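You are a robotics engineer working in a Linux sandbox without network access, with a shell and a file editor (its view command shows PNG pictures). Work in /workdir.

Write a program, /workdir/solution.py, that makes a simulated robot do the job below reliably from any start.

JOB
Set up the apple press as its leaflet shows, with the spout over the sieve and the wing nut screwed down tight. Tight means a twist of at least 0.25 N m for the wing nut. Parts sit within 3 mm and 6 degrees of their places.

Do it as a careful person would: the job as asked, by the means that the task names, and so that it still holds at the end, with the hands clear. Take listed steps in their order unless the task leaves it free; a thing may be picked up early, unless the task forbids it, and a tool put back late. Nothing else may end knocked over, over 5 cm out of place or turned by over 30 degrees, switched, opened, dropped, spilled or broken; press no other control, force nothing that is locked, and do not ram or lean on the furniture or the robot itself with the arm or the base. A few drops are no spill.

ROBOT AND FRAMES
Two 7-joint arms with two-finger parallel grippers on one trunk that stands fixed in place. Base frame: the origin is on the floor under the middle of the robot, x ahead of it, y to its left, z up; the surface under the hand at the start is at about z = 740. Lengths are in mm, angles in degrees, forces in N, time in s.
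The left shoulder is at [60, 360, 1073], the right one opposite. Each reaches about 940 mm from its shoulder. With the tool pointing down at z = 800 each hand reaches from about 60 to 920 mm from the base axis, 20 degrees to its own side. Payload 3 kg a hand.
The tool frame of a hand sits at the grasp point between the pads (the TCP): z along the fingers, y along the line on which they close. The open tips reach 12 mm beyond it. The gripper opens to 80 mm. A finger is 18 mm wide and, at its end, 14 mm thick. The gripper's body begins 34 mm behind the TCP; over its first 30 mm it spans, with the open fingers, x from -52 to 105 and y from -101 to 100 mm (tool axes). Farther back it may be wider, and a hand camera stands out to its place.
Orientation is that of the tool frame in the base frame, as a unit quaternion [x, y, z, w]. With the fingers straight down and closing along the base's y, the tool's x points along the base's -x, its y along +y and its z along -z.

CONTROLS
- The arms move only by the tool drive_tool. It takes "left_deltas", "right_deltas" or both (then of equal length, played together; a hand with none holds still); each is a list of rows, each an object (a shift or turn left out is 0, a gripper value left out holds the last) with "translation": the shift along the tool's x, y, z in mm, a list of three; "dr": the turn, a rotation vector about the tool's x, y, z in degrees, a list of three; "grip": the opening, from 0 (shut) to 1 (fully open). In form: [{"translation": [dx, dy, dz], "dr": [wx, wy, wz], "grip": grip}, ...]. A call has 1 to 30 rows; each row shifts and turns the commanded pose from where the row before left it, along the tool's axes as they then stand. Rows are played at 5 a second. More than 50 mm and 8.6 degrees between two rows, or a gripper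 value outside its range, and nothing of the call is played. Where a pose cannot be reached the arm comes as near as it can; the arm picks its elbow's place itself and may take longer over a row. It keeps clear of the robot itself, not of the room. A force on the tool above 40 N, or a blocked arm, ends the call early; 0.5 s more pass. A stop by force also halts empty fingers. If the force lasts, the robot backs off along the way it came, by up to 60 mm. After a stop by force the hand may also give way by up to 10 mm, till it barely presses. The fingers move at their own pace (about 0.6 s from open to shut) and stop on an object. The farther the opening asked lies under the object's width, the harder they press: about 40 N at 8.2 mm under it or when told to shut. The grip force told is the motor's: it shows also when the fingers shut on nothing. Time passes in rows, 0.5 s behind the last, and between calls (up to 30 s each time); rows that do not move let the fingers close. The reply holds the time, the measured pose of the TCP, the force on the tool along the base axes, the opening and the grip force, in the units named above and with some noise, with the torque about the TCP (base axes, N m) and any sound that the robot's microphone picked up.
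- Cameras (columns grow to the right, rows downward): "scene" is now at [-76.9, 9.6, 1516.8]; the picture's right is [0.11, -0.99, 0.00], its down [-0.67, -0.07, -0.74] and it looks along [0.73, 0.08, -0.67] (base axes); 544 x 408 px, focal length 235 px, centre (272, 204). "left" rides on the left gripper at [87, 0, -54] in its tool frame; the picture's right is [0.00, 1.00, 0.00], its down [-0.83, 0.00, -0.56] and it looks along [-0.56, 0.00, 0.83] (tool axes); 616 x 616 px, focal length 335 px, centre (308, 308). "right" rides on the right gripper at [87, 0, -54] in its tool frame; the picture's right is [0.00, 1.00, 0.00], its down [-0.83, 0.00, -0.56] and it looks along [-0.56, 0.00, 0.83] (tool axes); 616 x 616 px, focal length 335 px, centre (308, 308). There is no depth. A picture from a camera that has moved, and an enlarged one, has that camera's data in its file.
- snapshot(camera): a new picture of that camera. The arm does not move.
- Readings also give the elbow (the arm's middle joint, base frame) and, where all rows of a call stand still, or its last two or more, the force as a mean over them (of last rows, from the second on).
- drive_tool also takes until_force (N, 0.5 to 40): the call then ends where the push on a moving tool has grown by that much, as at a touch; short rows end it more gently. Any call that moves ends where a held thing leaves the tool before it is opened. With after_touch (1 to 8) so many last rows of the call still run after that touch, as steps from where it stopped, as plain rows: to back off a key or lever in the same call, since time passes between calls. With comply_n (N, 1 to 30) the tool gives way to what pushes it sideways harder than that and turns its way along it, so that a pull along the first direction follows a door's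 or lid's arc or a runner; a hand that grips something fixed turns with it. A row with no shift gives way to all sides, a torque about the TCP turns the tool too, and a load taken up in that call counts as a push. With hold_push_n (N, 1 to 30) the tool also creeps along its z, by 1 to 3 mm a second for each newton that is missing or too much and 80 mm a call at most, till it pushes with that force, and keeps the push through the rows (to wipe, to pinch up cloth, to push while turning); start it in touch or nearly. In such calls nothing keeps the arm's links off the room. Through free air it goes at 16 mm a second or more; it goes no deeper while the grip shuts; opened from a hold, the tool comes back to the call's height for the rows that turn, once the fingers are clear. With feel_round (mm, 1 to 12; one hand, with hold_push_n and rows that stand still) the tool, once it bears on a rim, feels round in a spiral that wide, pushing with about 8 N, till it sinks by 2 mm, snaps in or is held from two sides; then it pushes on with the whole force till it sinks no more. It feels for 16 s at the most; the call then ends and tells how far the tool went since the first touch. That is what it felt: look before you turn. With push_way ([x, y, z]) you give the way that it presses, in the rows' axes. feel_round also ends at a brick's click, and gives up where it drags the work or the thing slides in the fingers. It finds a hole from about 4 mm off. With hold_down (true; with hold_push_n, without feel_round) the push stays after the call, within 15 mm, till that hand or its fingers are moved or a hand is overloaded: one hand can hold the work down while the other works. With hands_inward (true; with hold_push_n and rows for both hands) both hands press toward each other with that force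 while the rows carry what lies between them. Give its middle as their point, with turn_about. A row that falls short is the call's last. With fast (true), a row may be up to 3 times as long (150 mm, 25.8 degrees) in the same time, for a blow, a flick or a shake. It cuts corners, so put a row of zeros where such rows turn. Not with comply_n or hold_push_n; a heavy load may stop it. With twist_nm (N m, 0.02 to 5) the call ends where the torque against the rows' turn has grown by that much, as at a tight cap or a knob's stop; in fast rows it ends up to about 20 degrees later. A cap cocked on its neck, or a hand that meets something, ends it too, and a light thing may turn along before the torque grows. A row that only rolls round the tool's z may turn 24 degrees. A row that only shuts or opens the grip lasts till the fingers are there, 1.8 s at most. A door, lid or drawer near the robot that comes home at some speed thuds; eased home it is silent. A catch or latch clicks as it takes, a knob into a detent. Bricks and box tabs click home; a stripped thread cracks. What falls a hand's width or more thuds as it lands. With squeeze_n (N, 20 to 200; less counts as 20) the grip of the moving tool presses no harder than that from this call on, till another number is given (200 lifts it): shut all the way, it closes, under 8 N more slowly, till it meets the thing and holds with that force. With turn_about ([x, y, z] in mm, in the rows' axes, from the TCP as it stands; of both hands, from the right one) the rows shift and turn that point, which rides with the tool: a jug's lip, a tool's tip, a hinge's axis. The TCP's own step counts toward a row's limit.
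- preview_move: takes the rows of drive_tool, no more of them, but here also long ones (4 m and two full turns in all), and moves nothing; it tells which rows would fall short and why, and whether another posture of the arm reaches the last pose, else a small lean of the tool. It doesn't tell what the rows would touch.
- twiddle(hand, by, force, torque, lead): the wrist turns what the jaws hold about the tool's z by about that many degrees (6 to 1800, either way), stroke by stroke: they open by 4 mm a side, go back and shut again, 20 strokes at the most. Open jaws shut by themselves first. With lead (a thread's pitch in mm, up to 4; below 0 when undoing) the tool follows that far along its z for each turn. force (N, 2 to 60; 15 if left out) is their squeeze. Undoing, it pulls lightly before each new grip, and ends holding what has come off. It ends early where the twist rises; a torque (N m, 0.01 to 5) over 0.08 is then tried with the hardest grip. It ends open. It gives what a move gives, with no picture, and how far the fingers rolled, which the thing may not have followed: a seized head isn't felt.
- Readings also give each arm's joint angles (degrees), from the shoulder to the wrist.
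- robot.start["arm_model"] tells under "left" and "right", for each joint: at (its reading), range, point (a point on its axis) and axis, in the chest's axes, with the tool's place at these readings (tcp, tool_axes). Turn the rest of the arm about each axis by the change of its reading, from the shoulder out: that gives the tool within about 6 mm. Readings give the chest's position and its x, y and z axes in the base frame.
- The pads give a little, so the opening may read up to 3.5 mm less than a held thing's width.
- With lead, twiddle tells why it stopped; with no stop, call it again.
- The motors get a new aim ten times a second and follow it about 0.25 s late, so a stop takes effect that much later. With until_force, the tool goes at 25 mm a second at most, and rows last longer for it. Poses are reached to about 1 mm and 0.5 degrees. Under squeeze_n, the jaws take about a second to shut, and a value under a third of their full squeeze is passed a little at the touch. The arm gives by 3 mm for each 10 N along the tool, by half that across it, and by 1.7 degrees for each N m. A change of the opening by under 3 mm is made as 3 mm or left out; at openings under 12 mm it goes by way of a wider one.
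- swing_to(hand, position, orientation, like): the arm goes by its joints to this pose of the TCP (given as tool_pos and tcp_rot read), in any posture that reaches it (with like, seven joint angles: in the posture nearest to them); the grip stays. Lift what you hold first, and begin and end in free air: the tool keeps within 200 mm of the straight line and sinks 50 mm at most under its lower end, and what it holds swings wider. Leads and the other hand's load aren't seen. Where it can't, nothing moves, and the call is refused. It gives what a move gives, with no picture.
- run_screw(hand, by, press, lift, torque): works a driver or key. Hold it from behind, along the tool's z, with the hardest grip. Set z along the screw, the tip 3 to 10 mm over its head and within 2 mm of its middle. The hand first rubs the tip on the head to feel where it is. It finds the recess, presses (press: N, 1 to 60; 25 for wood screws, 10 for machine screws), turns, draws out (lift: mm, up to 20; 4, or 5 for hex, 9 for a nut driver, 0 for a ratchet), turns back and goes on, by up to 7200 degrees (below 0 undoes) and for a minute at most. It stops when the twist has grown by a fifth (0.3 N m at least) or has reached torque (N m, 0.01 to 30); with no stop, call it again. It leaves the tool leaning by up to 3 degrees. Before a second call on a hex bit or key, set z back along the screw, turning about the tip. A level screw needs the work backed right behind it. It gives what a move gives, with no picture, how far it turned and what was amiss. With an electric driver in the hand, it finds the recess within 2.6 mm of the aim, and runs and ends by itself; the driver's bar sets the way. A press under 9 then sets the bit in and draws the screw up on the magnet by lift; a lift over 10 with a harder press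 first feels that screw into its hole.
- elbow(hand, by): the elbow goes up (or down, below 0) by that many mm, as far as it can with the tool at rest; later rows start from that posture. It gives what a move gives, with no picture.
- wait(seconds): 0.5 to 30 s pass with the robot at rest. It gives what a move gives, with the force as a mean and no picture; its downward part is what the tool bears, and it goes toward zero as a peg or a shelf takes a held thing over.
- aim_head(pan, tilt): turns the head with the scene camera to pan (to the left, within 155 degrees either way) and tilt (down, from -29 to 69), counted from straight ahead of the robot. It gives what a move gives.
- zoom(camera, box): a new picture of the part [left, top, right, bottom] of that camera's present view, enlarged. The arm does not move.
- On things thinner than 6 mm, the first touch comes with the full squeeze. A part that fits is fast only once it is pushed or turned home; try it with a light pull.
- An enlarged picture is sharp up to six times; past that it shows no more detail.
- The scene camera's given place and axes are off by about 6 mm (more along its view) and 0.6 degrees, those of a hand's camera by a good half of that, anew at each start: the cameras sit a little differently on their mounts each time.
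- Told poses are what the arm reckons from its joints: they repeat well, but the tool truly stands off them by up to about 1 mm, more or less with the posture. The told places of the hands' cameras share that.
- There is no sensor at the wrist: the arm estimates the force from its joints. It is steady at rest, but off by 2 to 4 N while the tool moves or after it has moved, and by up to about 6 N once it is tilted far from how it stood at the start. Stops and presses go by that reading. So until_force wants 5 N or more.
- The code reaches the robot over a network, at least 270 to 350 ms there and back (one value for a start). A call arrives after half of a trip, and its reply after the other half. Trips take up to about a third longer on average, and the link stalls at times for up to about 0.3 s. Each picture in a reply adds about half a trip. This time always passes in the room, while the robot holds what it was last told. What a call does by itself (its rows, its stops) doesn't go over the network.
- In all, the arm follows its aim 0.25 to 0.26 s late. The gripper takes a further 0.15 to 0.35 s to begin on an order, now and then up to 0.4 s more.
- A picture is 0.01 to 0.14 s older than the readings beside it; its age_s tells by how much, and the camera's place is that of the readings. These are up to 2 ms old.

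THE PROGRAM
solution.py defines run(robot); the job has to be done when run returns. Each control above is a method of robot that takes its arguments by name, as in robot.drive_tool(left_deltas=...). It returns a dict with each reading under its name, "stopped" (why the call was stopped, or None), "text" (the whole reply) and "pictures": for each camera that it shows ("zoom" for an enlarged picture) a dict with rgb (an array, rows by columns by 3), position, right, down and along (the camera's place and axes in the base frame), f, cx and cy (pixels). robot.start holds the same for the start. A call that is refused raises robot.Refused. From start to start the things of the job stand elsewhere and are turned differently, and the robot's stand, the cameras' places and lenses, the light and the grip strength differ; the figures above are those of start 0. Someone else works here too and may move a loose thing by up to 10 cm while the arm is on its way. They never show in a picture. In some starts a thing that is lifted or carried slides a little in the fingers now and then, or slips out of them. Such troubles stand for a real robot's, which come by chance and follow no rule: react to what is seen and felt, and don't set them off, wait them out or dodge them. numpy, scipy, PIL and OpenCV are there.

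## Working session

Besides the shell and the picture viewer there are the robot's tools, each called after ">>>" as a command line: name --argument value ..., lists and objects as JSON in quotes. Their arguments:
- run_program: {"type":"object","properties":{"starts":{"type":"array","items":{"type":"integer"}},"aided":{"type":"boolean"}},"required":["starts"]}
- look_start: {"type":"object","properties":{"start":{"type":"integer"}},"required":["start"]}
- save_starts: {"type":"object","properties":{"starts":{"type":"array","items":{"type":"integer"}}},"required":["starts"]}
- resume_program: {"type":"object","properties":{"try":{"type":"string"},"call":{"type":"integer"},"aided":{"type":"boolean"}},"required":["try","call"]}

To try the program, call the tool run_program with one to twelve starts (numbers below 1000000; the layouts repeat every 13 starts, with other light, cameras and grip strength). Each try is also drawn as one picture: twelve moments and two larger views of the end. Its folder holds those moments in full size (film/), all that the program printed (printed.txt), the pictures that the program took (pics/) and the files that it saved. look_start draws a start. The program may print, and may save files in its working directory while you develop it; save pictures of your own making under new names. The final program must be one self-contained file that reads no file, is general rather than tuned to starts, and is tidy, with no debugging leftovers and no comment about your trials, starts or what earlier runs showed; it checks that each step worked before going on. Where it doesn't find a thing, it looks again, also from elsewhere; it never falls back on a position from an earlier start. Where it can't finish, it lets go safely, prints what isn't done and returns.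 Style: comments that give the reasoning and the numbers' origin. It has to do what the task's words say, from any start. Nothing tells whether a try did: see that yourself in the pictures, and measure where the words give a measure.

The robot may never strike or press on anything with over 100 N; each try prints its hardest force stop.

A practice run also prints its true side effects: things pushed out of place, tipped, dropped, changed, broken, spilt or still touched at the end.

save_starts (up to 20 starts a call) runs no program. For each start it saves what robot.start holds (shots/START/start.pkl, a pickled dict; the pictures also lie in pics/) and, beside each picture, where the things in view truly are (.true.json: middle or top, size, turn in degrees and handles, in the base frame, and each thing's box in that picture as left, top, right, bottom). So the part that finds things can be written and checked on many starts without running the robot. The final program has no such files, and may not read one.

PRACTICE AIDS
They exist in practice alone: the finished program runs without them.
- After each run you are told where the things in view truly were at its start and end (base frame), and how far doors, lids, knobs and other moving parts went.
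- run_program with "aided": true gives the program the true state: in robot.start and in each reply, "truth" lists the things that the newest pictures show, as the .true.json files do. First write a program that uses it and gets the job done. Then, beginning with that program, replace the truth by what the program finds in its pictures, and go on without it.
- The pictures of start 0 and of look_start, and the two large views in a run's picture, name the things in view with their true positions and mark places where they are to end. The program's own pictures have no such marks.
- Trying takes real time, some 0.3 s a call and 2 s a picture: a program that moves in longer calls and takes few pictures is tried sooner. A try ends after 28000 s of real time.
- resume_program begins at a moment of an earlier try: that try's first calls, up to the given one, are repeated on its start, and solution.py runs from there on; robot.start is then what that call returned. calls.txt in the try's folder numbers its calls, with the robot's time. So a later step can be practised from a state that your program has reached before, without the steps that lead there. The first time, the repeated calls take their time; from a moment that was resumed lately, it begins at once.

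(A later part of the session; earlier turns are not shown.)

View /tmp/m.png

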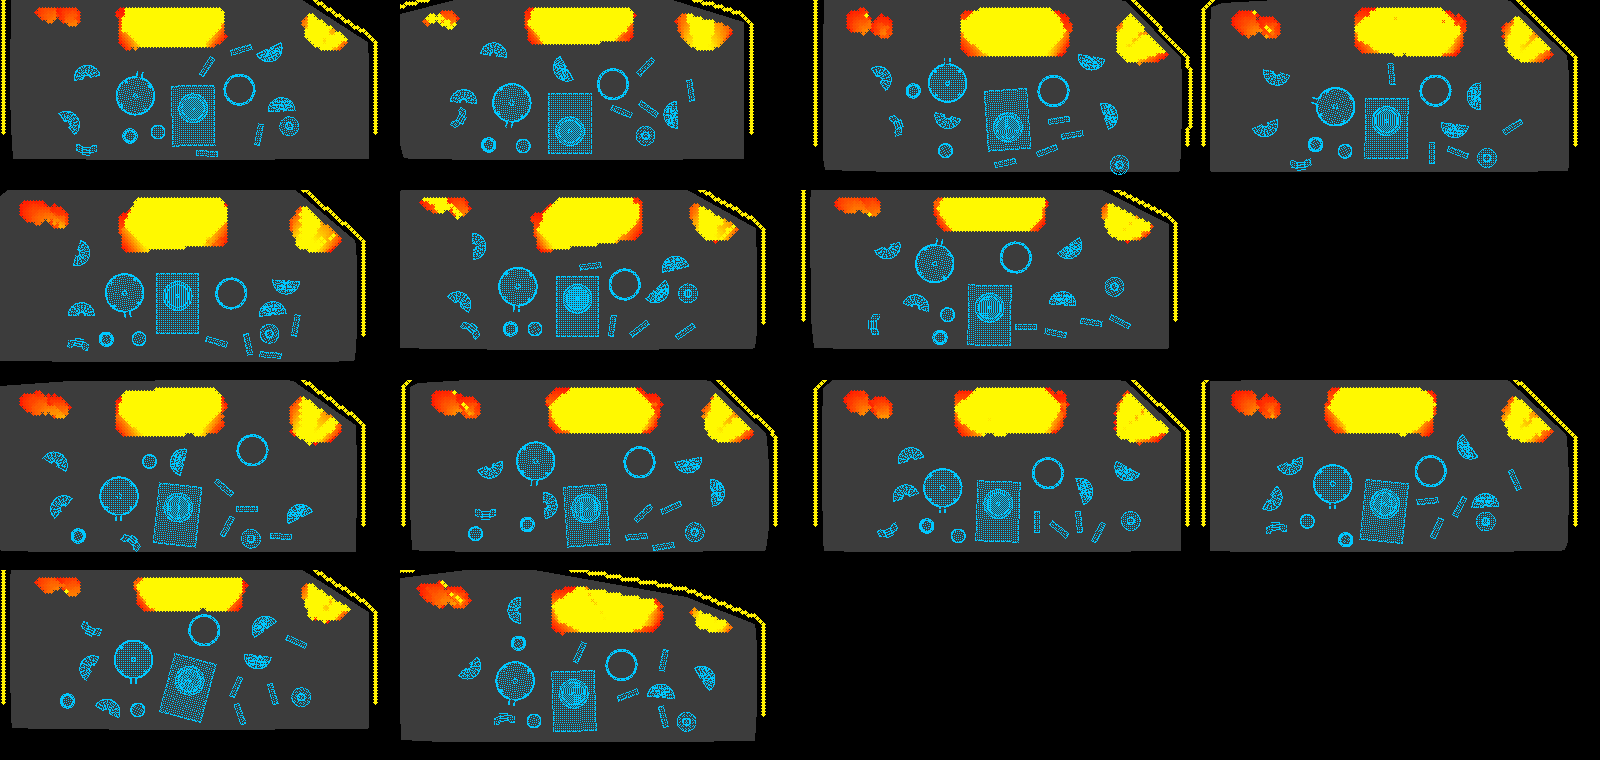

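```bash
cd /workdir && ls -la . src dev && wc -l src/*.py && cat src/a_geom.py src/b_shapes.py src/c_kinds.py
```

```text
.:
total 56
drwxr-xr-x  8 agent agent  4096 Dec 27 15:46 .
drwxr-xr-x 22 root  root   4096 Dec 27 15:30 ..
drwxr-xr-x  2 agent agent  4096 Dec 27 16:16 dev
drwxr-xr-x  2 agent agent  4096 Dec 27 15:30 pics
drwxr-xr-x 26 agent agent  4096 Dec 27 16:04 runs
drwxr-xr-x 32 agent agent  4096 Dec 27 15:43 shots
-rw-r--r--  1 agent agent 20819 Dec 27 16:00 solution.py
drwxr-xr-x  2 agent agent  4096 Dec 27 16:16 src
drwxr-xr-x  3 agent agent  4096 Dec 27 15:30 start0

dev:
total 64
drwxr-xr-x 2 agent agent 4096 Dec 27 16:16 .
drwxr-xr-x 8 agent agent 4096 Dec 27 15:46 ..
-rw-r--r-- 1 agent agent  348 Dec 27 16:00 build.py
-rw-r--r-- 1 agent agent 2384 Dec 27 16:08 common.py
-rw-r--r-- 1 agent agent 2359 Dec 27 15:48 dims_fing.py
-rw-r--r-- 1 agent agent 4423 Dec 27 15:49 dims_parts.py
-rw-r--r-- 1 agent agent 1678 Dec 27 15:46 dims_stand.py
-rw-r--r-- 1 agent agent 1177 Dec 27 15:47 dims_stand2.py
-rw-r--r-- 1 agent agent 4030 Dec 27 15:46 fit0.py
-rw-r--r-- 1 agent agent 2438 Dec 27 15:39 lib0.py
-rw-r--r-- 1 agent agent  673 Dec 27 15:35 mont.py
-rw-r--r-- 1 agent agent  791 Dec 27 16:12 t.py
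-rw-r--r-- 1 agent agent  968 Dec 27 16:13 t_det.py
-rw-r--r-- 1 agent agent 2543 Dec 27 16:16 t_plan.py
-rw-r--r-- 1 agent agent 2364 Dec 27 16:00 x_survey.py

src:
total 68
drwxr-xr-x 2 agent agent  4096 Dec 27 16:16 .
drwxr-xr-x 8 agent agent  4096 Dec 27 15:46 ..
-rw-r--r-- 1 agent agent  7875 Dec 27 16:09 a_geom.py
-rw-r--r-- 1 agent agent  4827 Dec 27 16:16 b_shapes.py
-rw-r--r-- 1 agent agent  1543 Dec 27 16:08 c_kinds.py
-rw-r--r-- 1 agent agent 17567 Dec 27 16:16 d_vision.py
-rw-r--r-- 1 agent agent  8119 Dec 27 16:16 e_arm.py
-rw-r--r-- 1 agent agent 10250 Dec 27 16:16 f_plan.py
  208 src/a_geom.py
  102 src/b_shapes.py
   21 src/c_kinds.py
  320 src/d_vision.py
  150 src/e_arm.py
  176 src/f_plan.py
  977 total
import itertools
from collections import namedtuple

import cv2
import numpy as np
from scipy import ndimage
from scipy.spatial import cKDTree
from scipy.spatial.transform import Rotation

# ======================================================================================
# Geometry.  Lengths in mm, angles in degrees, poses as 4 x 4 matrices.
# ======================================================================================
EX, EY, EZ = np.eye(3)
SAME = np.eye(4)


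def norm(v):
    return np.linalg.norm(v, axis=-1)


def unit(v):
    return v / np.maximum(norm(v), 1e-9)[..., None]


def wrap(angle, period=360.0):
    return (angle + period / 2) % period - period / 2


def pose_of(axes, position=(0.0, 0.0, 0.0)):
    """The pose with these x, y and z axes, which need not be quite square."""
    T = np.eye(4)
    T[:3, :3] = Rotation.from_matrix(np.array(axes, float).T).as_matrix()
    T[:3, 3] = position
    return T


def shift(x=0.0, y=0.0, z=0.0):
    T = np.eye(4)
    T[:3, 3] = x, y, z
    return T


def turn(rotvec):
    T = np.eye(4)
    T[:3, :3] = cv2.Rodrigues(np.radians(rotvec).astype(float))[0]
    return T


def inv(T):
    return np.linalg.inv(T)


def apply(T, points):
    return np.asarray(points, float) @ T[:3, :3].T + T[:3, 3]


def rotvec_of(T):
    return Rotation.from_matrix(T[..., :3, :3]).as_rotvec(degrees=True)


def heading(v):
    return float(np.degrees(np.arctan2(v[1], v[0])))


def yaw_of(T):
    return heading(T[:3, 0])


def tilt_of(T):
    return float(np.degrees(np.arccos(np.clip(T[2, 2], -1, 1))))


def flat_pose(x, y, z, yaw):
    return shift(x, y, z) @ turn(yaw * EZ)


def raised(T, by):
    return shift(z=by) @ T


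def nudged(T, step):
    """T shifted by step[:3] and turned by step[3:] about its own origin, along the outer axes."""
    out = turn(step[3:]) @ T
    out[:3, 3] = T[:3, 3] + step[:3]
    return out


def difference(A, B):
    """The step that nudges B onto A."""
    return np.r_[A[:3, 3] - B[:3, 3], rotvec_of(A @ inv(B))]


def arc(radius, start=0.0, end=360.0, count=24):
    a = np.radians(np.linspace(start, end, count, endpoint=end - start < 360))
    return np.c_[np.cos(a), np.sin(a)] * radius


def rectangle(x0, x1, y0, y1):
    return np.array([[x0, y0], [x1, y0], [x1, y1], [x0, y1]], float)


def span(half, step):
    """Values from -half to half, with 0 among them."""
    return np.arange(-(half // step), half // step + 1) * step


def grid(*axes):
    return np.stack(np.meshgrid(*axes, indexing="ij"), -1).reshape(-1, len(axes)).astype(float)


class Shape:
    """A rigid thing: convex solids (what hides), points on them (what is in the way), edges (what is seen).

    An edge sample is a point, the edge's direction, the normals of the two faces that meet there, the
    radius by which the edge is rounded, and a flag for a drawn line.  A rod's outline has no faces: both
    normals are zero, and its direction tells on which side of the axis it lies.
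    """

    def __init__(self):
        self.solids = []
        self.skin = np.zeros((0, 3))
        self.edges = np.zeros((0, 14))

    @property
    def middle(self):
        return (self.skin.min(0) + self.skin.max(0)) / 2

    def solid(self, outline, z0, z1, T=SAME):
        """A prism over a convex, anticlockwise outline."""
        side = np.roll(outline, -1, 0) - outline
        normals = np.vstack([unit(np.c_[side[:, 1], -side[:, 0], np.zeros(len(side))]), -EZ, EZ])
        offsets = np.r_[(normals[:-2, :2] * outline).sum(1), -z0, z1]
        rim = np.vstack([np.linspace(p, p + s, int(norm(s) / 5) + 1, endpoint=False) for p, s in zip(outline, side)])
        inner = grid(*[np.arange(low + 4, high - 2, 8) for low, high in zip(outline.min(0), outline.max(0))])
        inner = inner[(inner @ normals[:-2, :2].T < offsets[:-2]).all(1)]
        layers = [(rim, z) for z in np.linspace(z0, z1, int((z1 - z0) / 12) + 2)] + [(inner, z0), (inner, z1)]
        self.skin = np.vstack([self.skin] + [apply(T, np.c_[flat, np.full(len(flat), z)]) for flat, z in layers])
        normals = normals @ T[:3, :3].T
        self.solids.append((normals, offsets + normals @ T[:3, 3]))
        return self

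    def tube(self, inner, outer, z0, z1, start=0.0, end=360.0, count=16, T=SAME):
        """A round wall as a ring of convex pieces."""
        angles = np.linspace(start, end, count + 1)
        for a, b in zip(angles, angles[1:]):
            self.solid(np.vstack([arc(outer, a, b, 3), arc(inner, a, b, 2)[::-1]]), z0, z1, T)
        return self

    def edge(self, points, along, face_a, face_b, rounding=0.0, T=SAME, drawn=False):
        vectors = [np.broadcast_to(v, points.shape) @ T[:3, :3].T for v in (along, face_a, face_b)]
        rows = np.hstack([apply(T, points), *vectors, np.tile([rounding, drawn], (len(points), 1))])
        self.edges = np.vstack([self.edges, rows])
        return self

    def line(self, p, q, face_a, face_b, rounding=0.0, T=SAME, step=3.0, drawn=False):
        p, q = np.array(p, float), np.array(q, float)
        count = max(2, int(norm(q - p) / step))
        points = p + np.outer((np.arange(count) + 1) / (count + 1), q - p)
        return self.edge(points, unit(q - p), face_a, face_b, rounding, T, drawn)

    def circle(self, radius, z, up=1, out=1, start=0.0, end=360.0, T=SAME, step=3.0):
        """The rim between a level face (facing up or down) and a round wall (facing out or in)."""
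        count = max(8, int(np.radians(end - start) * radius / step))
        radial = np.c_[arc(1.0, start, end, count), np.zeros(count)]
        return self.edge(radial * radius + z * EZ, np.cross(EZ, radial), up * EZ, out * radial, 0.0, T)

    def rod(self, radius, z0, z1, step=3.0):
        for ends in ((z0, z1), (z1, z0)):
            self.line(ends[0] * EZ, ends[1] * EZ, np.zeros(3), np.zeros(3), radius, step=step)
        return self

    def slab(self, outline, z0, z1, rounding=0.0, T=SAME, bottom=True, step=3.0):
        """A convex prism with all its edges."""
        self.solid(outline, z0, z1, T)
        side = np.roll(outline, -1, 0) - outline
        normals = unit(np.c_[side[:, 1], -side[:, 0], np.zeros(len(side))])
        before = np.roll(normals, 1, 0)
        inward = (normals + before) / (1 + (normals * before).sum(1, keepdims=True))
        core = np.c_[outline, np.zeros(len(outline))] - rounding * inward
        low, high = (z0 + rounding) * EZ, (z1 - rounding) * EZ
        for p, q, normal, last in zip(core, np.roll(core, -1, 0), normals, before):
            self.line(p + high, q + high, EZ, normal, rounding, T, step)
            self.line(p + low, p + high, last, normal, rounding, T, step)
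            if bottom:
                self.line(p + low, q + low, -EZ, normal, rounding, T, step)
        return self

    def hides(self, T, points, eye, slack=0.4):
        """Which of the points are hidden from the eye by this shape, standing at T and shrunk by slack."""
        back = inv(T)
        local, eye = apply(back, points), apply(back, eye)
        # The ray starts 2 mm off the point, so that an edge is not hidden by its own faces.
        local = local + 2.0 * unit(eye - local)
        hidden = np.zeros(len(points), bool)
        for normals, offsets in self.solids:
            rate = (eye - local) @ normals.T
            at = (offsets - slack - local @ normals.T) / np.where(np.abs(rate) < 1e-9, 1e-9, rate)
            enter = np.where(rate < 0, at, 0.0).max(1)
            leave = np.where(rate >= 0, at, 1.0).min(1)
            hidden |= np.maximum(enter, 0.0) < np.minimum(leave, 1.0)
        return hidden

    def distance(self, T, points):
        """A lower bound of each point's distance from this shape standing at T; below 0 inside it."""
        local = apply(inv(T), points)
        return np.min([(local @ normals.T - offsets).max(1) for normals, offsets in self.solids], axis=0)


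# ======================================================================================
# The things.  All sizes were measured in enlarged pictures of the hand cameras.
# Each part's origin is on its bottom, on the line where the spindle will be.
# ======================================================================================
TABLE_Z = 740.0
TIP_Z = 266.0  # the spindle's tip above the table
RING_X = -102.8  # the beaker's ring; the stand's x axis runs from it to the spindle


def stand_shape():
    s = Shape().solid(rectangle(-150, 90, -85, 85), 0, 18).solid(arc(45), 18, 73).solid(arc(57.75), 73.2, 80)
    s.solid(arc(6, count=8), 80, TIP_Z).rod(6, 100, 190, step=5)
    for p, q, normal in (((-134, -83), (74, -83), -EY), ((-134, 83), (74, 83), EY),
                         ((-148, -69), (-148, 69), -EX), ((88, -69), (88, 69), EX)):
        s.line((*p, 16), (*q, 16), EZ, normal, 2, step=6).line((*p, 5.6), (*q, 5.6), -EZ, normal, 2, step=9)
    s.circle(57.75, 80, step=4).circle(57.75, 73.2, up=-1, step=6)
    ring = dict(T=shift(RING_X), step=5)
    s.circle(28.75, 23.2, out=-1, **ring).circle(32, 23.2, **ring)
    return s.circle(32, 18, up=-1, **ring).circle(28.75, 18, up=-1, out=-1, **ring)


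def beaker_shape():
    s = Shape().tube(25.7, 28, 0, 50).solid(arc(26), 0, 3.5).circle(28, 50).circle(25.7, 50, out=-1).circle(28, 3.5, step=5)
    s.solids = []  # glass hides nothing
    return s


def sieve_shape():
    s = Shape().tube(21, 29, 17.5, 27).solid(arc(23.5), 0, 17.5).rod(23.5, 2, 12)
    return s.circle(29, 25.8).circle(29, 17.5, up=-1).circle(21, 24.7, out=-1).circle(23.5, 0, up=-1, step=5)


def pan_shape():
    """The spout points along x."""
    s = Shape().tube(73.7, 77, 0, 22, 9, 351, 20).solid(arc(74), 0, 3.7).solid(arc(9, count=12), 0, 22.5)
    wall = dict(start=15, end=345, step=5)
    s.circle(77, 21.5, **wall).circle(73.7, 22, out=-1, **wall).circle(77, 2, up=-1, **wall)
    s.circle(9, 22.5, step=2).circle(6.4, 22.5, out=-1, step=2)
    for y in (-10.5, 10.5):
        s.slab(rectangle(75, 98.5, y - 1.5, y + 1.5), 0, 22, bottom=False, step=1.5)
    for angle in (45, 135, 225, 315):  # the lugs that centre the cage
        s.solid(rectangle(64, 74, -4, 4), 3, 16, turn(angle * EZ))
    return s


def cage_shape():
    s = Shape()
    for angle in range(0, 360, 18):
        s.slab(rectangle(55, 62, -7.7, 7.7), 0, 80, 1.0, turn(angle * EZ), bottom=False, step=4)
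    # The slats' upright edges lie too close together to tell apart; their tops and the hoops remain.
    s.edges = s.edges[np.abs(s.edges[:, 5]) < 0.5]
    for z in (8.5, 19, 60.5, 72):
        radial = np.c_[arc(1.0, count=50), np.zeros(50)]
        s.edge(63.4 * radial + z * EZ, np.cross(EZ, radial), radial, radial)
    return s


def bag_shape():
    """Half a round, bulging along y.  The cloth is lumpy and lies about 1.5 mm inside the size that the
    fingers meet, so the exact place comes from the red zigzag seam on top."""
    s = Shape().tube(13, 52.5, 0, 72, 2, 178, 8)
    s.solids = Shape().tube(15, 49.5, 3, 68, 6, 174, 6).solids
    for z, up in ((69, 1), (2, -1)):
        s.circle(50.5, z, up=up, start=8, end=172, step=4)
        for sign in (1, -1):
            s.line((sign * 14, 3, z), (sign * 47, 3, z), up * EZ, -EY, step=4)
    seam = np.c_[arc(1.0, 22.5, 157.5, 24) * np.tile([[34], [30]], (12, 1)), np.full(24, 72)]
    for p, q in zip(seam, seam[1:]):
        s.line(p, q, EZ, EZ, step=1.5, drawn=True)
    return s


def board_shape():
    """Half a round, bulging along y, with a batten on top."""
    s = Shape().tube(7.5, 53.8, 0, 14, 1, 179, 8).slab(rectangle(-34, 34, 22, 37.5), 10, 32, 1.8, bottom=False)
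    s.circle(53.8, 14, start=5, end=175).circle(53.8, 0, up=-1, start=5, end=175, step=5)
    s.circle(7.1, 14, out=-1, start=20, end=160, step=2)
    for sign in (1, -1):
        s.line((sign * 9, 0.8, 14), (sign * 53, 0.8, 14), EZ, -EY).line((sign * 9, 0.8, 0), (sign * 53, 0.8, 0), -EZ, -EY)
    return s


def block_shape():
    return Shape().slab(rectangle(-42, 42, -10, 10), 0, 20, 1.35, step=2.5)


def plate_shape():
    s = Shape().solid(arc(38), 0, 5).solid(arc(15, count=16), 0, 18.5).solid(arc(13.5, count=16), 0, 20)
    s.circle(38, 5).circle(36, 7, step=6).circle(38, 0, up=-1).circle(15, 18.5, step=2)
    return s.circle(6.6, 20, out=-1, step=1.5)


def nut_shape():
    """The wings spread along x."""
    s = Shape().solid(arc(15, count=16), 0, 30).circle(15, 0, up=-1, step=2).circle(14.5, 29.5, step=2).rod(15, 0, 7)
    wing = np.array([(14, 6.9), (40, 16), (40, 40), (26.2, 40), (14, 29.1)])
    for angle in (0, 180):
        s.slab(wing, -3.6, 3.6, 1.0, turn(angle * EZ) @ turn(90 * EX), step=2.5)
    s.edges = s.edges[(norm(s.edges[:, :2]) > 16.5) | (s.edges[:, 12] != 1.0)]  # the wings' roots are in the hub
    return s


# A kind of thing.  `rest` is its pose when it lies on the table, `period` the turn after which it looks the
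# same (0: round).  `colour` bounds its redness, blueness and lightness (logarithms, against the table's green);
# that colour is looked for in the level cut at the height `cut`.
Kind = namedtuple("Kind", "name count shape rest period colour cut")
BROWN = ((0.33, -0.32, -0.7), (0.62, 0.0, 0.6))
RED = ((0.58, -0.02, -0.8), (1.5, 0.3, 0.6))
STAND = Kind("stand", 1, stand_shape(), SAME, 360, BROWN, 15)
PAN = Kind("drip pan", 1, pan_shape(), SAME, 360, RED, 12)
CAGE = Kind("cage", 1, cage_shape(), SAME, 18, ((0.17, -0.35, -0.8), (0.46, 0.0, 0.8)), 45)
BAG = Kind("pulp bag", 2, bag_shape(), SAME, 360, ((0.09, -0.18, 0.1), (0.29, 0.2, 1.2)), 45)
BOARD = Kind("half-moon board", 2, board_shape(), SAME, 360, BROWN, 10)
BLOCK = Kind("block", 4, block_shape(), SAME, 180, ((0.17, -0.3, -0.1), (0.39, 0.04, 0.9)), 12)
PLATE = Kind("pressure plate", 1, plate_shape(), SAME, 0, ((0.08, 0.1, -1.2), (0.22, 0.27, -0.05)), 5)
NUT = Kind("wing nut", 1, nut_shape(), shift(z=15) @ turn(-90 * EX) @ shift(z=-20), 360, RED, 15)
SIEVE = Kind("sieve", 1, sieve_shape(), SAME, 0, ((0.08, -1.2, -0.3), (0.4, -0.2, 0.9)), 23)
BEAKER = Kind("beaker", 1, beaker_shape(), SAME, 0, ((-0.06, 0.035, 0.08), (0.14, 0.2, 0.8)), 4)
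# Large things come first, so that a piece of one isn't taken for a small thing of the same colour.
PARTS = (PAN, CAGE, BAG, BOARD, BLOCK, PLATE, NUT, SIEVE, BEAKER)
TABLE_COLOUR = ((-0.08, -0.05, -0.9), (0.085, 0.075, 0.4))
```

```bash
cd /workdir && cat src/d_vision.py
```

```text
# ======================================================================================
# Vision: colours tell where to look, and a thing's edges, fitted to the picture, tell its pose.
# ======================================================================================
class View:
    """A picture, the camera's pose, and which pixels the camera's own hand leaves free."""

    def __init__(self, picture, pose, hand=()):
        self.pose, self.f = pose, picture["f"]
        self.centre = np.array([picture["cx"], picture["cy"]]) - 0.5  # pixel middles lie at half numbers
        # In logarithms, a contrast doesn't depend on the light; the 25 keeps the grain of dark places down.
        self.rgb = cv2.GaussianBlur(np.asarray(picture["rgb"], np.float32) + 25, (0, 0), 0.8)
        self.tone = np.log(self.rgb)
        self.free = np.zeros(self.tone.shape[:2], np.uint8)
        self.free[4:-4, 4:-4] = 1
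        for corners in hand:
            cv2.fillConvexPoly(self.free, cv2.convexHull(self.project(corners).round().astype(np.int32)), 0)
        green = self.tone[..., 1] - self.tone[..., [0, 2]].mean(2) > 0.05
        green &= self.tone[..., 1] - self.tone[..., 0] > 0.05
        relative = self.tone - np.median(self.tone[green] if green.any() else self.tone[0], axis=0)
        self.colours = np.dstack([relative[..., [0, 2]] - relative[..., [1]], relative.mean(2)])

    @property
    def eye(self):
        return self.pose[:3, 3]

    def project(self, points, pose=None):
        local = apply(inv(self.pose if pose is None else pose), points)
        return local[..., :2] / np.maximum(local[..., 2:], 1.0) * self.f + self.centre

    def pixel_size(self, point):
        return max(apply(inv(self.pose), point)[2], 20.0) / self.f

    def sample(self, image, pixels):
        u, v = np.moveaxis(np.rint(pixels).astype(int), -1, 0)
        return image[np.clip(v, 0, image.shape[0] - 1), np.clip(u, 0, image.shape[1] - 1)]

    def sees(self, points):
        return self.sample(self.free, self.project(points)) > 0

    def shows(self, colour, points):
        values = self.sample(self.colours, self.project(points))
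        return ((values > colour[0]) & (values < colour[1])).all(-1)


def outline(shape, T, view, others=()):
    """The edges of a shape at T that show in the view, with the things `others` in the way: their points,
    their normals in the picture, how plainly each shows, and which are drawn lines."""
    E = shape.edges
    points = apply(T, E[:, :3])
    along, face_a, face_b = (E[:, k:k + 3] @ T[:3, :3].T for k in (3, 6, 9))
    sight = unit(view.eye - points)
    front_a, front_b, rod = (face_a * sight).sum(1) > 0, (face_b * sight).sum(1) > 0, ~face_a.any(1)
    # A rounded edge shows where the line of sight grazes it, or, between two visible faces, at its middle.
    grazed = (front_a ^ front_b) | rod
    outward = unit(np.cross(along, sight))
    outward *= np.where((outward * (face_a + face_b)).sum(1) < 0, -1, 1)[:, None]
    points = points + E[:, 12:13] * np.where(grazed[:, None], outward, unit(face_a + face_b))
    shown = (front_a | front_b | rod) & view.sees(points)
    for thing, pose in ((shape, T), *others):
        shown[shown] = ~thing.hides(pose, points[shown], view.eye)
    points, drawn = points[shown], E[shown, 13] > 0
    tangent = view.project(points + along[shown] * 0.1) - view.project(points)
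    return points, unit(tangent[:, ::-1] * (1, -1)), np.where(grazed[shown] | drawn, 1.0, 0.4), drawn


def nearest_edges(view, pixels, normals, drawn, reach):
    """Searches along each normal, reach pixels each way, for a step of colour (or a red line): its offset and strength."""
    offsets = span(reach.max() + 3, 0.5)
    profile = 0
    for aside in (-1.5, 0, 1.5):
        at = pixels + aside * normals[:, ::-1] * (1, -1) * ~drawn[:, None]
        at = (at[:, None] + normals[:, None] * offsets[:, None]).astype(np.float32)
        profile = profile + cv2.remap(view.rgb, at[..., 0], at[..., 1], cv2.INTER_LINEAR,
                                      borderMode=cv2.BORDER_REPLICATE) / 3
    profile = profile / profile.mean(1, keepdims=True)  # not logarithms: they would shift a blurred edge
    change = profile[:, 6:-4] - profile[:, 4:-6]
    grey = change.mean(2, keepdims=True)
    step = np.sqrt(grey[..., 0] ** 2 + 4 * ((change - grey) ** 2).sum(2))  # hue counts double: shadows have little
    red = profile[..., 0] - profile[..., 1]
    strength = np.where(drawn[:, None], np.maximum(2 * red[:, 5:-5] - red[:, :-10] - red[:, 10:], 0), step)
    offsets, middle = offsets[6:-6], strength[:, 1:-1]
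    near = np.abs(offsets) / reach[:, None]
    peaks = (middle >= strength[:, 2:]) & (middle > strength[:, :-2]) & (near <= 1)
    merit = peaks * np.sqrt(middle) * np.exp(-1.4 * near ** 2)
    best = merit.argmax(1)
    a, b, c = (strength[np.arange(len(best)), best + k] for k in range(3))
    return offsets[best] + 0.25 * (a - c) / np.minimum(a - 2 * b + c, -1e-6), b * (merit.max(1) > 0)


def adjust(scene, spread, windows):
    """Robust least squares on edges.  scene(x) lists (shape, pose, view, camera pose, things in the way); x starts
    at 0 and is expected within spread; windows are the shrinking distances (mm) within which edges are looked for.
    Returns x and the share of the edges in view that were found where the fit has them."""
    spread = np.array(spread, float)
    x, share = np.zeros(len(spread)), 0.0
    for window in windows:
        found, expected = {}, 0.0
        for k, (shape, T, view, camera, others) in enumerate(scene(x)):
            view.pose = camera
            points, normals, weights, drawn = outline(shape, T, view, others)
            if len(points) < 8:
                continue
            size, pixels = view.pixel_size(points.mean(0)), view.project(points)
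            # Where a thing has drawn lines, its other edges are lumpy cloth: four times less exact.
            loose = np.where(drawn | ~shape.edges[:, 13].any(), 1.0, 4.0)
            reach = np.maximum(2, np.maximum(window, 0.6 * loose) / size)
            offsets, strength = nearest_edges(view, pixels, normals, drawn, reach)
            real = strength > 0.03  # the grain stays under this
            found[k] = [v[real] for v in (apply(inv(T), points), pixels + normals * offsets[:, None],
                                          normals * (size / loose[:, None]), weights,
                                          np.full(len(points), max(0.5, 0.6 * size)))]
            expected += weights.sum()
        if not found:
            return x, 0.0

        def misfit(x):
            return np.concatenate([((view.project(apply(T, found[k][0]), camera) - found[k][1]) * found[k][2]).sum(1)
                                   for k, (_, T, view, camera, _) in enumerate(scene(x)) if k in found])

        weights, allowed = (np.concatenate([entry[k] for entry in found.values()]) for k in (3, 4))
        errors = misfit(x)
        J = np.stack([(misfit(x + step) - errors) / 0.01 for step in 0.01 * np.eye(len(x))], 1)
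        for _ in range(3):
            w = weights / 0.3 ** 2 / (1 + (errors / (0.25 * window)) ** 2)  # an edge is good to 0.3 mm
            step = np.linalg.solve(J.T @ (J * w[:, None]) + np.diag(spread ** -2), J.T @ (errors * w) + x / spread ** 2)
            x, errors = x - step, errors - J @ step
        share = weights[np.abs(errors) < allowed].sum() / expected
    return x, share


def fit(shape, T, views, spread, others=(), frame=None, windows=(2.5, 1.5, 1.0, 0.7)):
    """Refines a pose.  spread: how far it may be off, along and about the axes of `frame` (level, if left out)."""
    frame = shift(*T[:3, 3]) if frame is None else frame
    local = inv(frame) @ T

    def scene(x):
        return [(shape, frame @ nudged(SAME, x) @ local, view, view.pose, others) for view in views]

    x, share = adjust(scene, spread, windows)
    return scene(x)[0][1], share


def scan(shape, poses, shifts, view, cell, others=()):
    """Tries each of the poses with each of the shifts, on the picture scaled to cell mm a pixel.
    Returns the pose whose edges meet the most contrast."""
    ends = view.project(apply(poses[0], shape.skin[::7])[:, None] + shifts[[0, -1]])
    size = view.pixel_size(poses[0][:3, 3])
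    margin = (norm(shifts).max() + 25) / size
    limit = view.tone.shape[1::-1]
    low, high = (np.clip(v, 0, limit).astype(int) for v in (ends.min((0, 1)) - margin, ends.max((0, 1)) + margin))
    if (high - low).min() < 16:
        return poses[0]
    scale = min(1.0, size / cell)
    small = cv2.resize(view.tone[low[1]:high[1], low[0]:high[0]], None, fx=scale, fy=scale, interpolation=cv2.INTER_AREA)
    small = cv2.GaussianBlur(small, (0, 0), 0.6)
    down, right = np.gradient(small + (small - small.mean(2, keepdims=True)), axis=(0, 1))
    # Eight maps of the contrast across each direction, less that along it, and a ninth of red lines.
    maps = [norm(right * c + down * s) for c, s in arc(1.0, count=16)[:8].astype(np.float32)]
    maps = [np.maximum(maps[k] - maps[k - 4], 0) for k in range(8)]
    red = small[..., 0] - small[..., 1]
    maps.append(3 * np.maximum(red - cv2.GaussianBlur(red, (0, 0), 3), 0))
    maps = np.stack([cv2.GaussianBlur(m / (m + 0.08), (0, 0), 0.8) for m in maps])
    maps[:, [0, -1]] = maps[:, :, [0, -1]] = 0
    best, best_score = poses[0], 0.0
    for T in poses:
        points, normals, weights, drawn = (v[::1 + len(v) // 200] for v in outline(shape, T, view, others))
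        layer = np.where(drawn, 8, np.rint(np.arctan2(normals[:, 1], normals[:, 0]) * 8 / np.pi).astype(int) % 8)
        pixels = (view.project(points + shifts[:, None]) - low + 0.5) * scale
        u, v = np.moveaxis(np.clip(pixels, 0, np.array(maps.shape[:0:-1]) - 1).astype(int), -1, 0)
        scores = maps[layer, v, u] @ np.sqrt(weights) / (np.sqrt(weights).sum() + 10)
        if scores.max() > best_score:
            best, best_score = shift(*shifts[scores.argmax()]) @ T, scores.max()
    return best


def locate(kind, T, views, within, turned, others=(), rise=0.05):
    """The pose of a thing that rests within so many mm and degrees of T, and the share of its edges found."""
    stages = [(max(1.0, within / 10), within, turned)]
    if stages[0][0] > 1.0 or kind is BAG:
        stages.append((0.5, 3.0, 7.0) if kind is BAG else (1.0, 4.0, 9.0))  # the seam's zigzag is fine
    for cell, within, turned in stages:
        angles = span(min(turned, kind.period / 2), 3.0 * cell)
        # The pan turns about its hub: its rim then scores the same at every angle, and the spout decides.
        about = shift(*apply(T, np.zeros(3) if kind is PAN else kind.shape.middle))
        poses = [about @ turn(angle * EZ) @ inv(about) @ T for angle in angles]
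        steps = span(within, 1.5 * cell)
        T = scan(kind.shape, poses, grid(steps, steps, [0]), views[0], cell, others)
    return fit(kind.shape, T, views, (3, 3, rise, 0.01, 0.01, 5 if kind.period else 0.01), others)


CELL = 4.0  # mm, of the maps of the table
AREA = np.arange(360, 1120, CELL), np.arange(-800, 800, CELL)  # what the two hands can reach of it, and a margin


def colour_map(colour, height, views):
    """For each cell of the level cut at this height: the share of the views in which it has that colour."""
    cells = grid(*AREA, [TABLE_Z + height])
    seen = np.array([view.sees(cells) for view in views])
    share = (np.array([view.shows(colour, cells) for view in views]) & seen).sum(0) / np.maximum(seen.sum(0), 1)
    return share.reshape(len(AREA[0]), -1).astype(np.float32)


def table_map(views):
    """The cells of the table top: the convex hull of its large green patches."""
    green = ndimage.binary_opening(colour_map(TABLE_COLOUR, 0, views) > 0.6, np.ones((7, 7)))
    top = np.zeros(green.shape, np.uint8)
    if green.any():
        cv2.fillConvexPoly(top, cv2.convexHull(np.argwhere(green)[:, ::-1].astype(np.int32)), 1)
    return top > 0


def likely_places(kind, views, where, number):
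    """Poses on the cells `where` at which the kind's footprint fits a patch of its colour, the best first."""
    patch = colour_map(kind.colour, kind.cut, views)
    rest = shift(*-apply(kind.rest, kind.shape.middle)[:2]) @ kind.rest
    skin = apply(rest, kind.shape.skin)
    half = int(norm(skin[:, :2]).max() / CELL) + 4
    angles = np.arange(0, kind.period, 15) if kind.period > 90 else [0]
    scores = []
    for angle in angles:
        inside, hull = np.zeros((2, 2 * half + 1, 2 * half + 1), np.uint8)
        at = np.rint(apply(turn(angle * EZ), skin)[:, 1::-1] / CELL + half).astype(np.int32)
        inside[at[:, 1], at[:, 0]] = 1
        inside = cv2.morphologyEx(inside, cv2.MORPH_CLOSE, np.ones((3, 3), np.uint8))
        cv2.fillConvexPoly(hull, cv2.convexHull(at), 1)
        around = cv2.dilate(hull, np.ones((7, 7), np.uint8)) - hull
        scores.append(cv2.filter2D(patch, -1, (inside / inside.sum() - around / around.sum()).astype(np.float32)))
    best = np.max(scores, 0) * where
    peaks = np.argwhere((best == ndimage.maximum_filter(best, 9)) & (best > 0.1))
    peaks = sorted(peaks, key=lambda at: -best[tuple(at)])[:number]
    return [flat_pose(AREA[0][i], AREA[1][j], TABLE_Z, angles[np.argmax([s[i, j] for s in scores])]) @ rest
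            for i, j in peaks]


def best_views(kind, T, views, others):
    """The views that show much of a thing at T from near by, the best first."""
    def merit(view):
        return len(outline(kind.shape, T, view, others)[0]) / norm(view.eye - T[:3, 3]) ** 0.5

    merits = [merit(view) for view in views]
    return [views[k] for k in np.argsort(merits)[::-1] if merits[k] > 0.5 * max(merits)]


def colour_share(kind, T, views):
    """How much of a thing at T has its kind's colour."""
    points = apply(T, kind.shape.skin[::5] * 0.95 + kind.shape.middle * 0.05)
    return np.mean([view.shows(kind.colour, points)[view.sees(points)].mean() for view in views])


def detect(kind, views, where, known, number, together=3, rise=0.05):
    """Up to `number` poses of things of this kind that aren't among the known (shape, pose)."""
    found = []
    for T in likely_places(kind, views, where, number + len(known) // 4 + 3):
        others = [(shape, pose) for shape, pose in known if norm(pose[:3, 3] - T[:3, 3]) < 300]
        good = best_views(kind, T, views, others)[:together]
        if not good or overlaps(kind, T, others, 0.3):
            continue
        T, share = locate(kind, T, good, 18, 180, others, rise)
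        found.append((share * min(1.0, 2 * colour_share(kind, T, good)), T))
    poses = []
    for share, T in sorted(found, key=lambda entry: -entry[0]):
        if share > 0.3 and not overlaps(kind, T, known + [(kind.shape, pose) for pose in poses], 0.05):
            poses.append(T)
    DBG.append((kind.name, np.sort([f[0] for f in found])[::-1]))
    return poses[:number]


DBG = []


def overlaps(kind, T, things, share):
    points = apply(T, kind.shape.skin[::3])
    return any((shape.distance(pose, points) < 2).mean() > share for shape, pose in things if shape.solids)


def calibrate(shots, stand):
    """Where a hand camera truly sits, from its shots (view, tool pose) of the stand, which is roughly at `stand`.
    Returns the camera's pose in the tool's frame, the stand's pose and the share of edges found."""
    def solution(x):
        return CAMERA @ nudged(SAME, x[:6]), nudged(stand, np.r_[x[6:9], 0, 0, x[9]])

    def scene(x):
        mount, T = solution(x)
        return [(STAND.shape, T, view, shift(*wobble) @ tool @ mount, ())
                for (view, tool), wobble in zip(shots, x[10:].reshape(-1, 3))]

    # The task's figures: the mount is off by some 4 mm and 0.4 degrees, and the arm errs a little in each posture.
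    spread = [4, 4, 4, 0.5, 0.5, 0.5, 8, 8, 0.3, 2] + [0.3] * 3 * len(shots)
    x, share = adjust(scene, spread, (12, 9, 7, 5, 4, 3, 2, 1.5, 1, 0.7))
    return *solution(x), share


def clutter(views, top, known):
    """Points on whatever else stands on the table (the leaflet, fruit), and a fence along its far edges.

    A spot in the air is free if any view shows the green table behind it; it is taken if a view shows
    something there that is neither the table nor a known thing, and it stands on other such spots."""
    xs, ys, zs = AREA[0][::3], AREA[1][::3], TABLE_Z + np.arange(36, 320, 12)
    spots = grid(xs, ys, zs)
    free, strange = np.zeros((2, len(spots)), bool)
    for view in views:
        unknown = view.free.copy()
        for shape, pose in known:
            pixels = view.project(apply(pose, shape.skin))
            if np.abs(pixels).max() < 3000:  # not behind the camera
                cv2.fillConvexPoly(unknown, cv2.convexHull(pixels.astype(np.int32)), 0)
        free |= view.shows(TABLE_COLOUR, spots) & view.sees(spots)
        strange |= view.sample(cv2.erode(unknown, np.ones((9, 9), np.uint8)), view.project(spots)) > 0
    free, strange = (v.reshape(len(xs), len(ys), -1) for v in (free, strange))
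    top = top[::3, ::3]
    base = ndimage.binary_opening(strange[..., 0] & ~free[..., 0] & ndimage.binary_erosion(top, iterations=3))
    taken = np.logical_and.accumulate(~free, axis=2) & base[..., None]
    taken &= ~ndimage.binary_erosion(taken)
    # Beyond the table there may be walls, except toward the robot.
    fence = ndimage.binary_dilation(top, iterations=3) & ~ndimage.binary_dilation(top, iterations=2)
    fence &= np.arange(len(xs))[:, None] > np.argwhere(top)[:, 0].min() + 8
    taken[..., ::2] |= fence[..., None]
    return spots[taken.ravel()]
```

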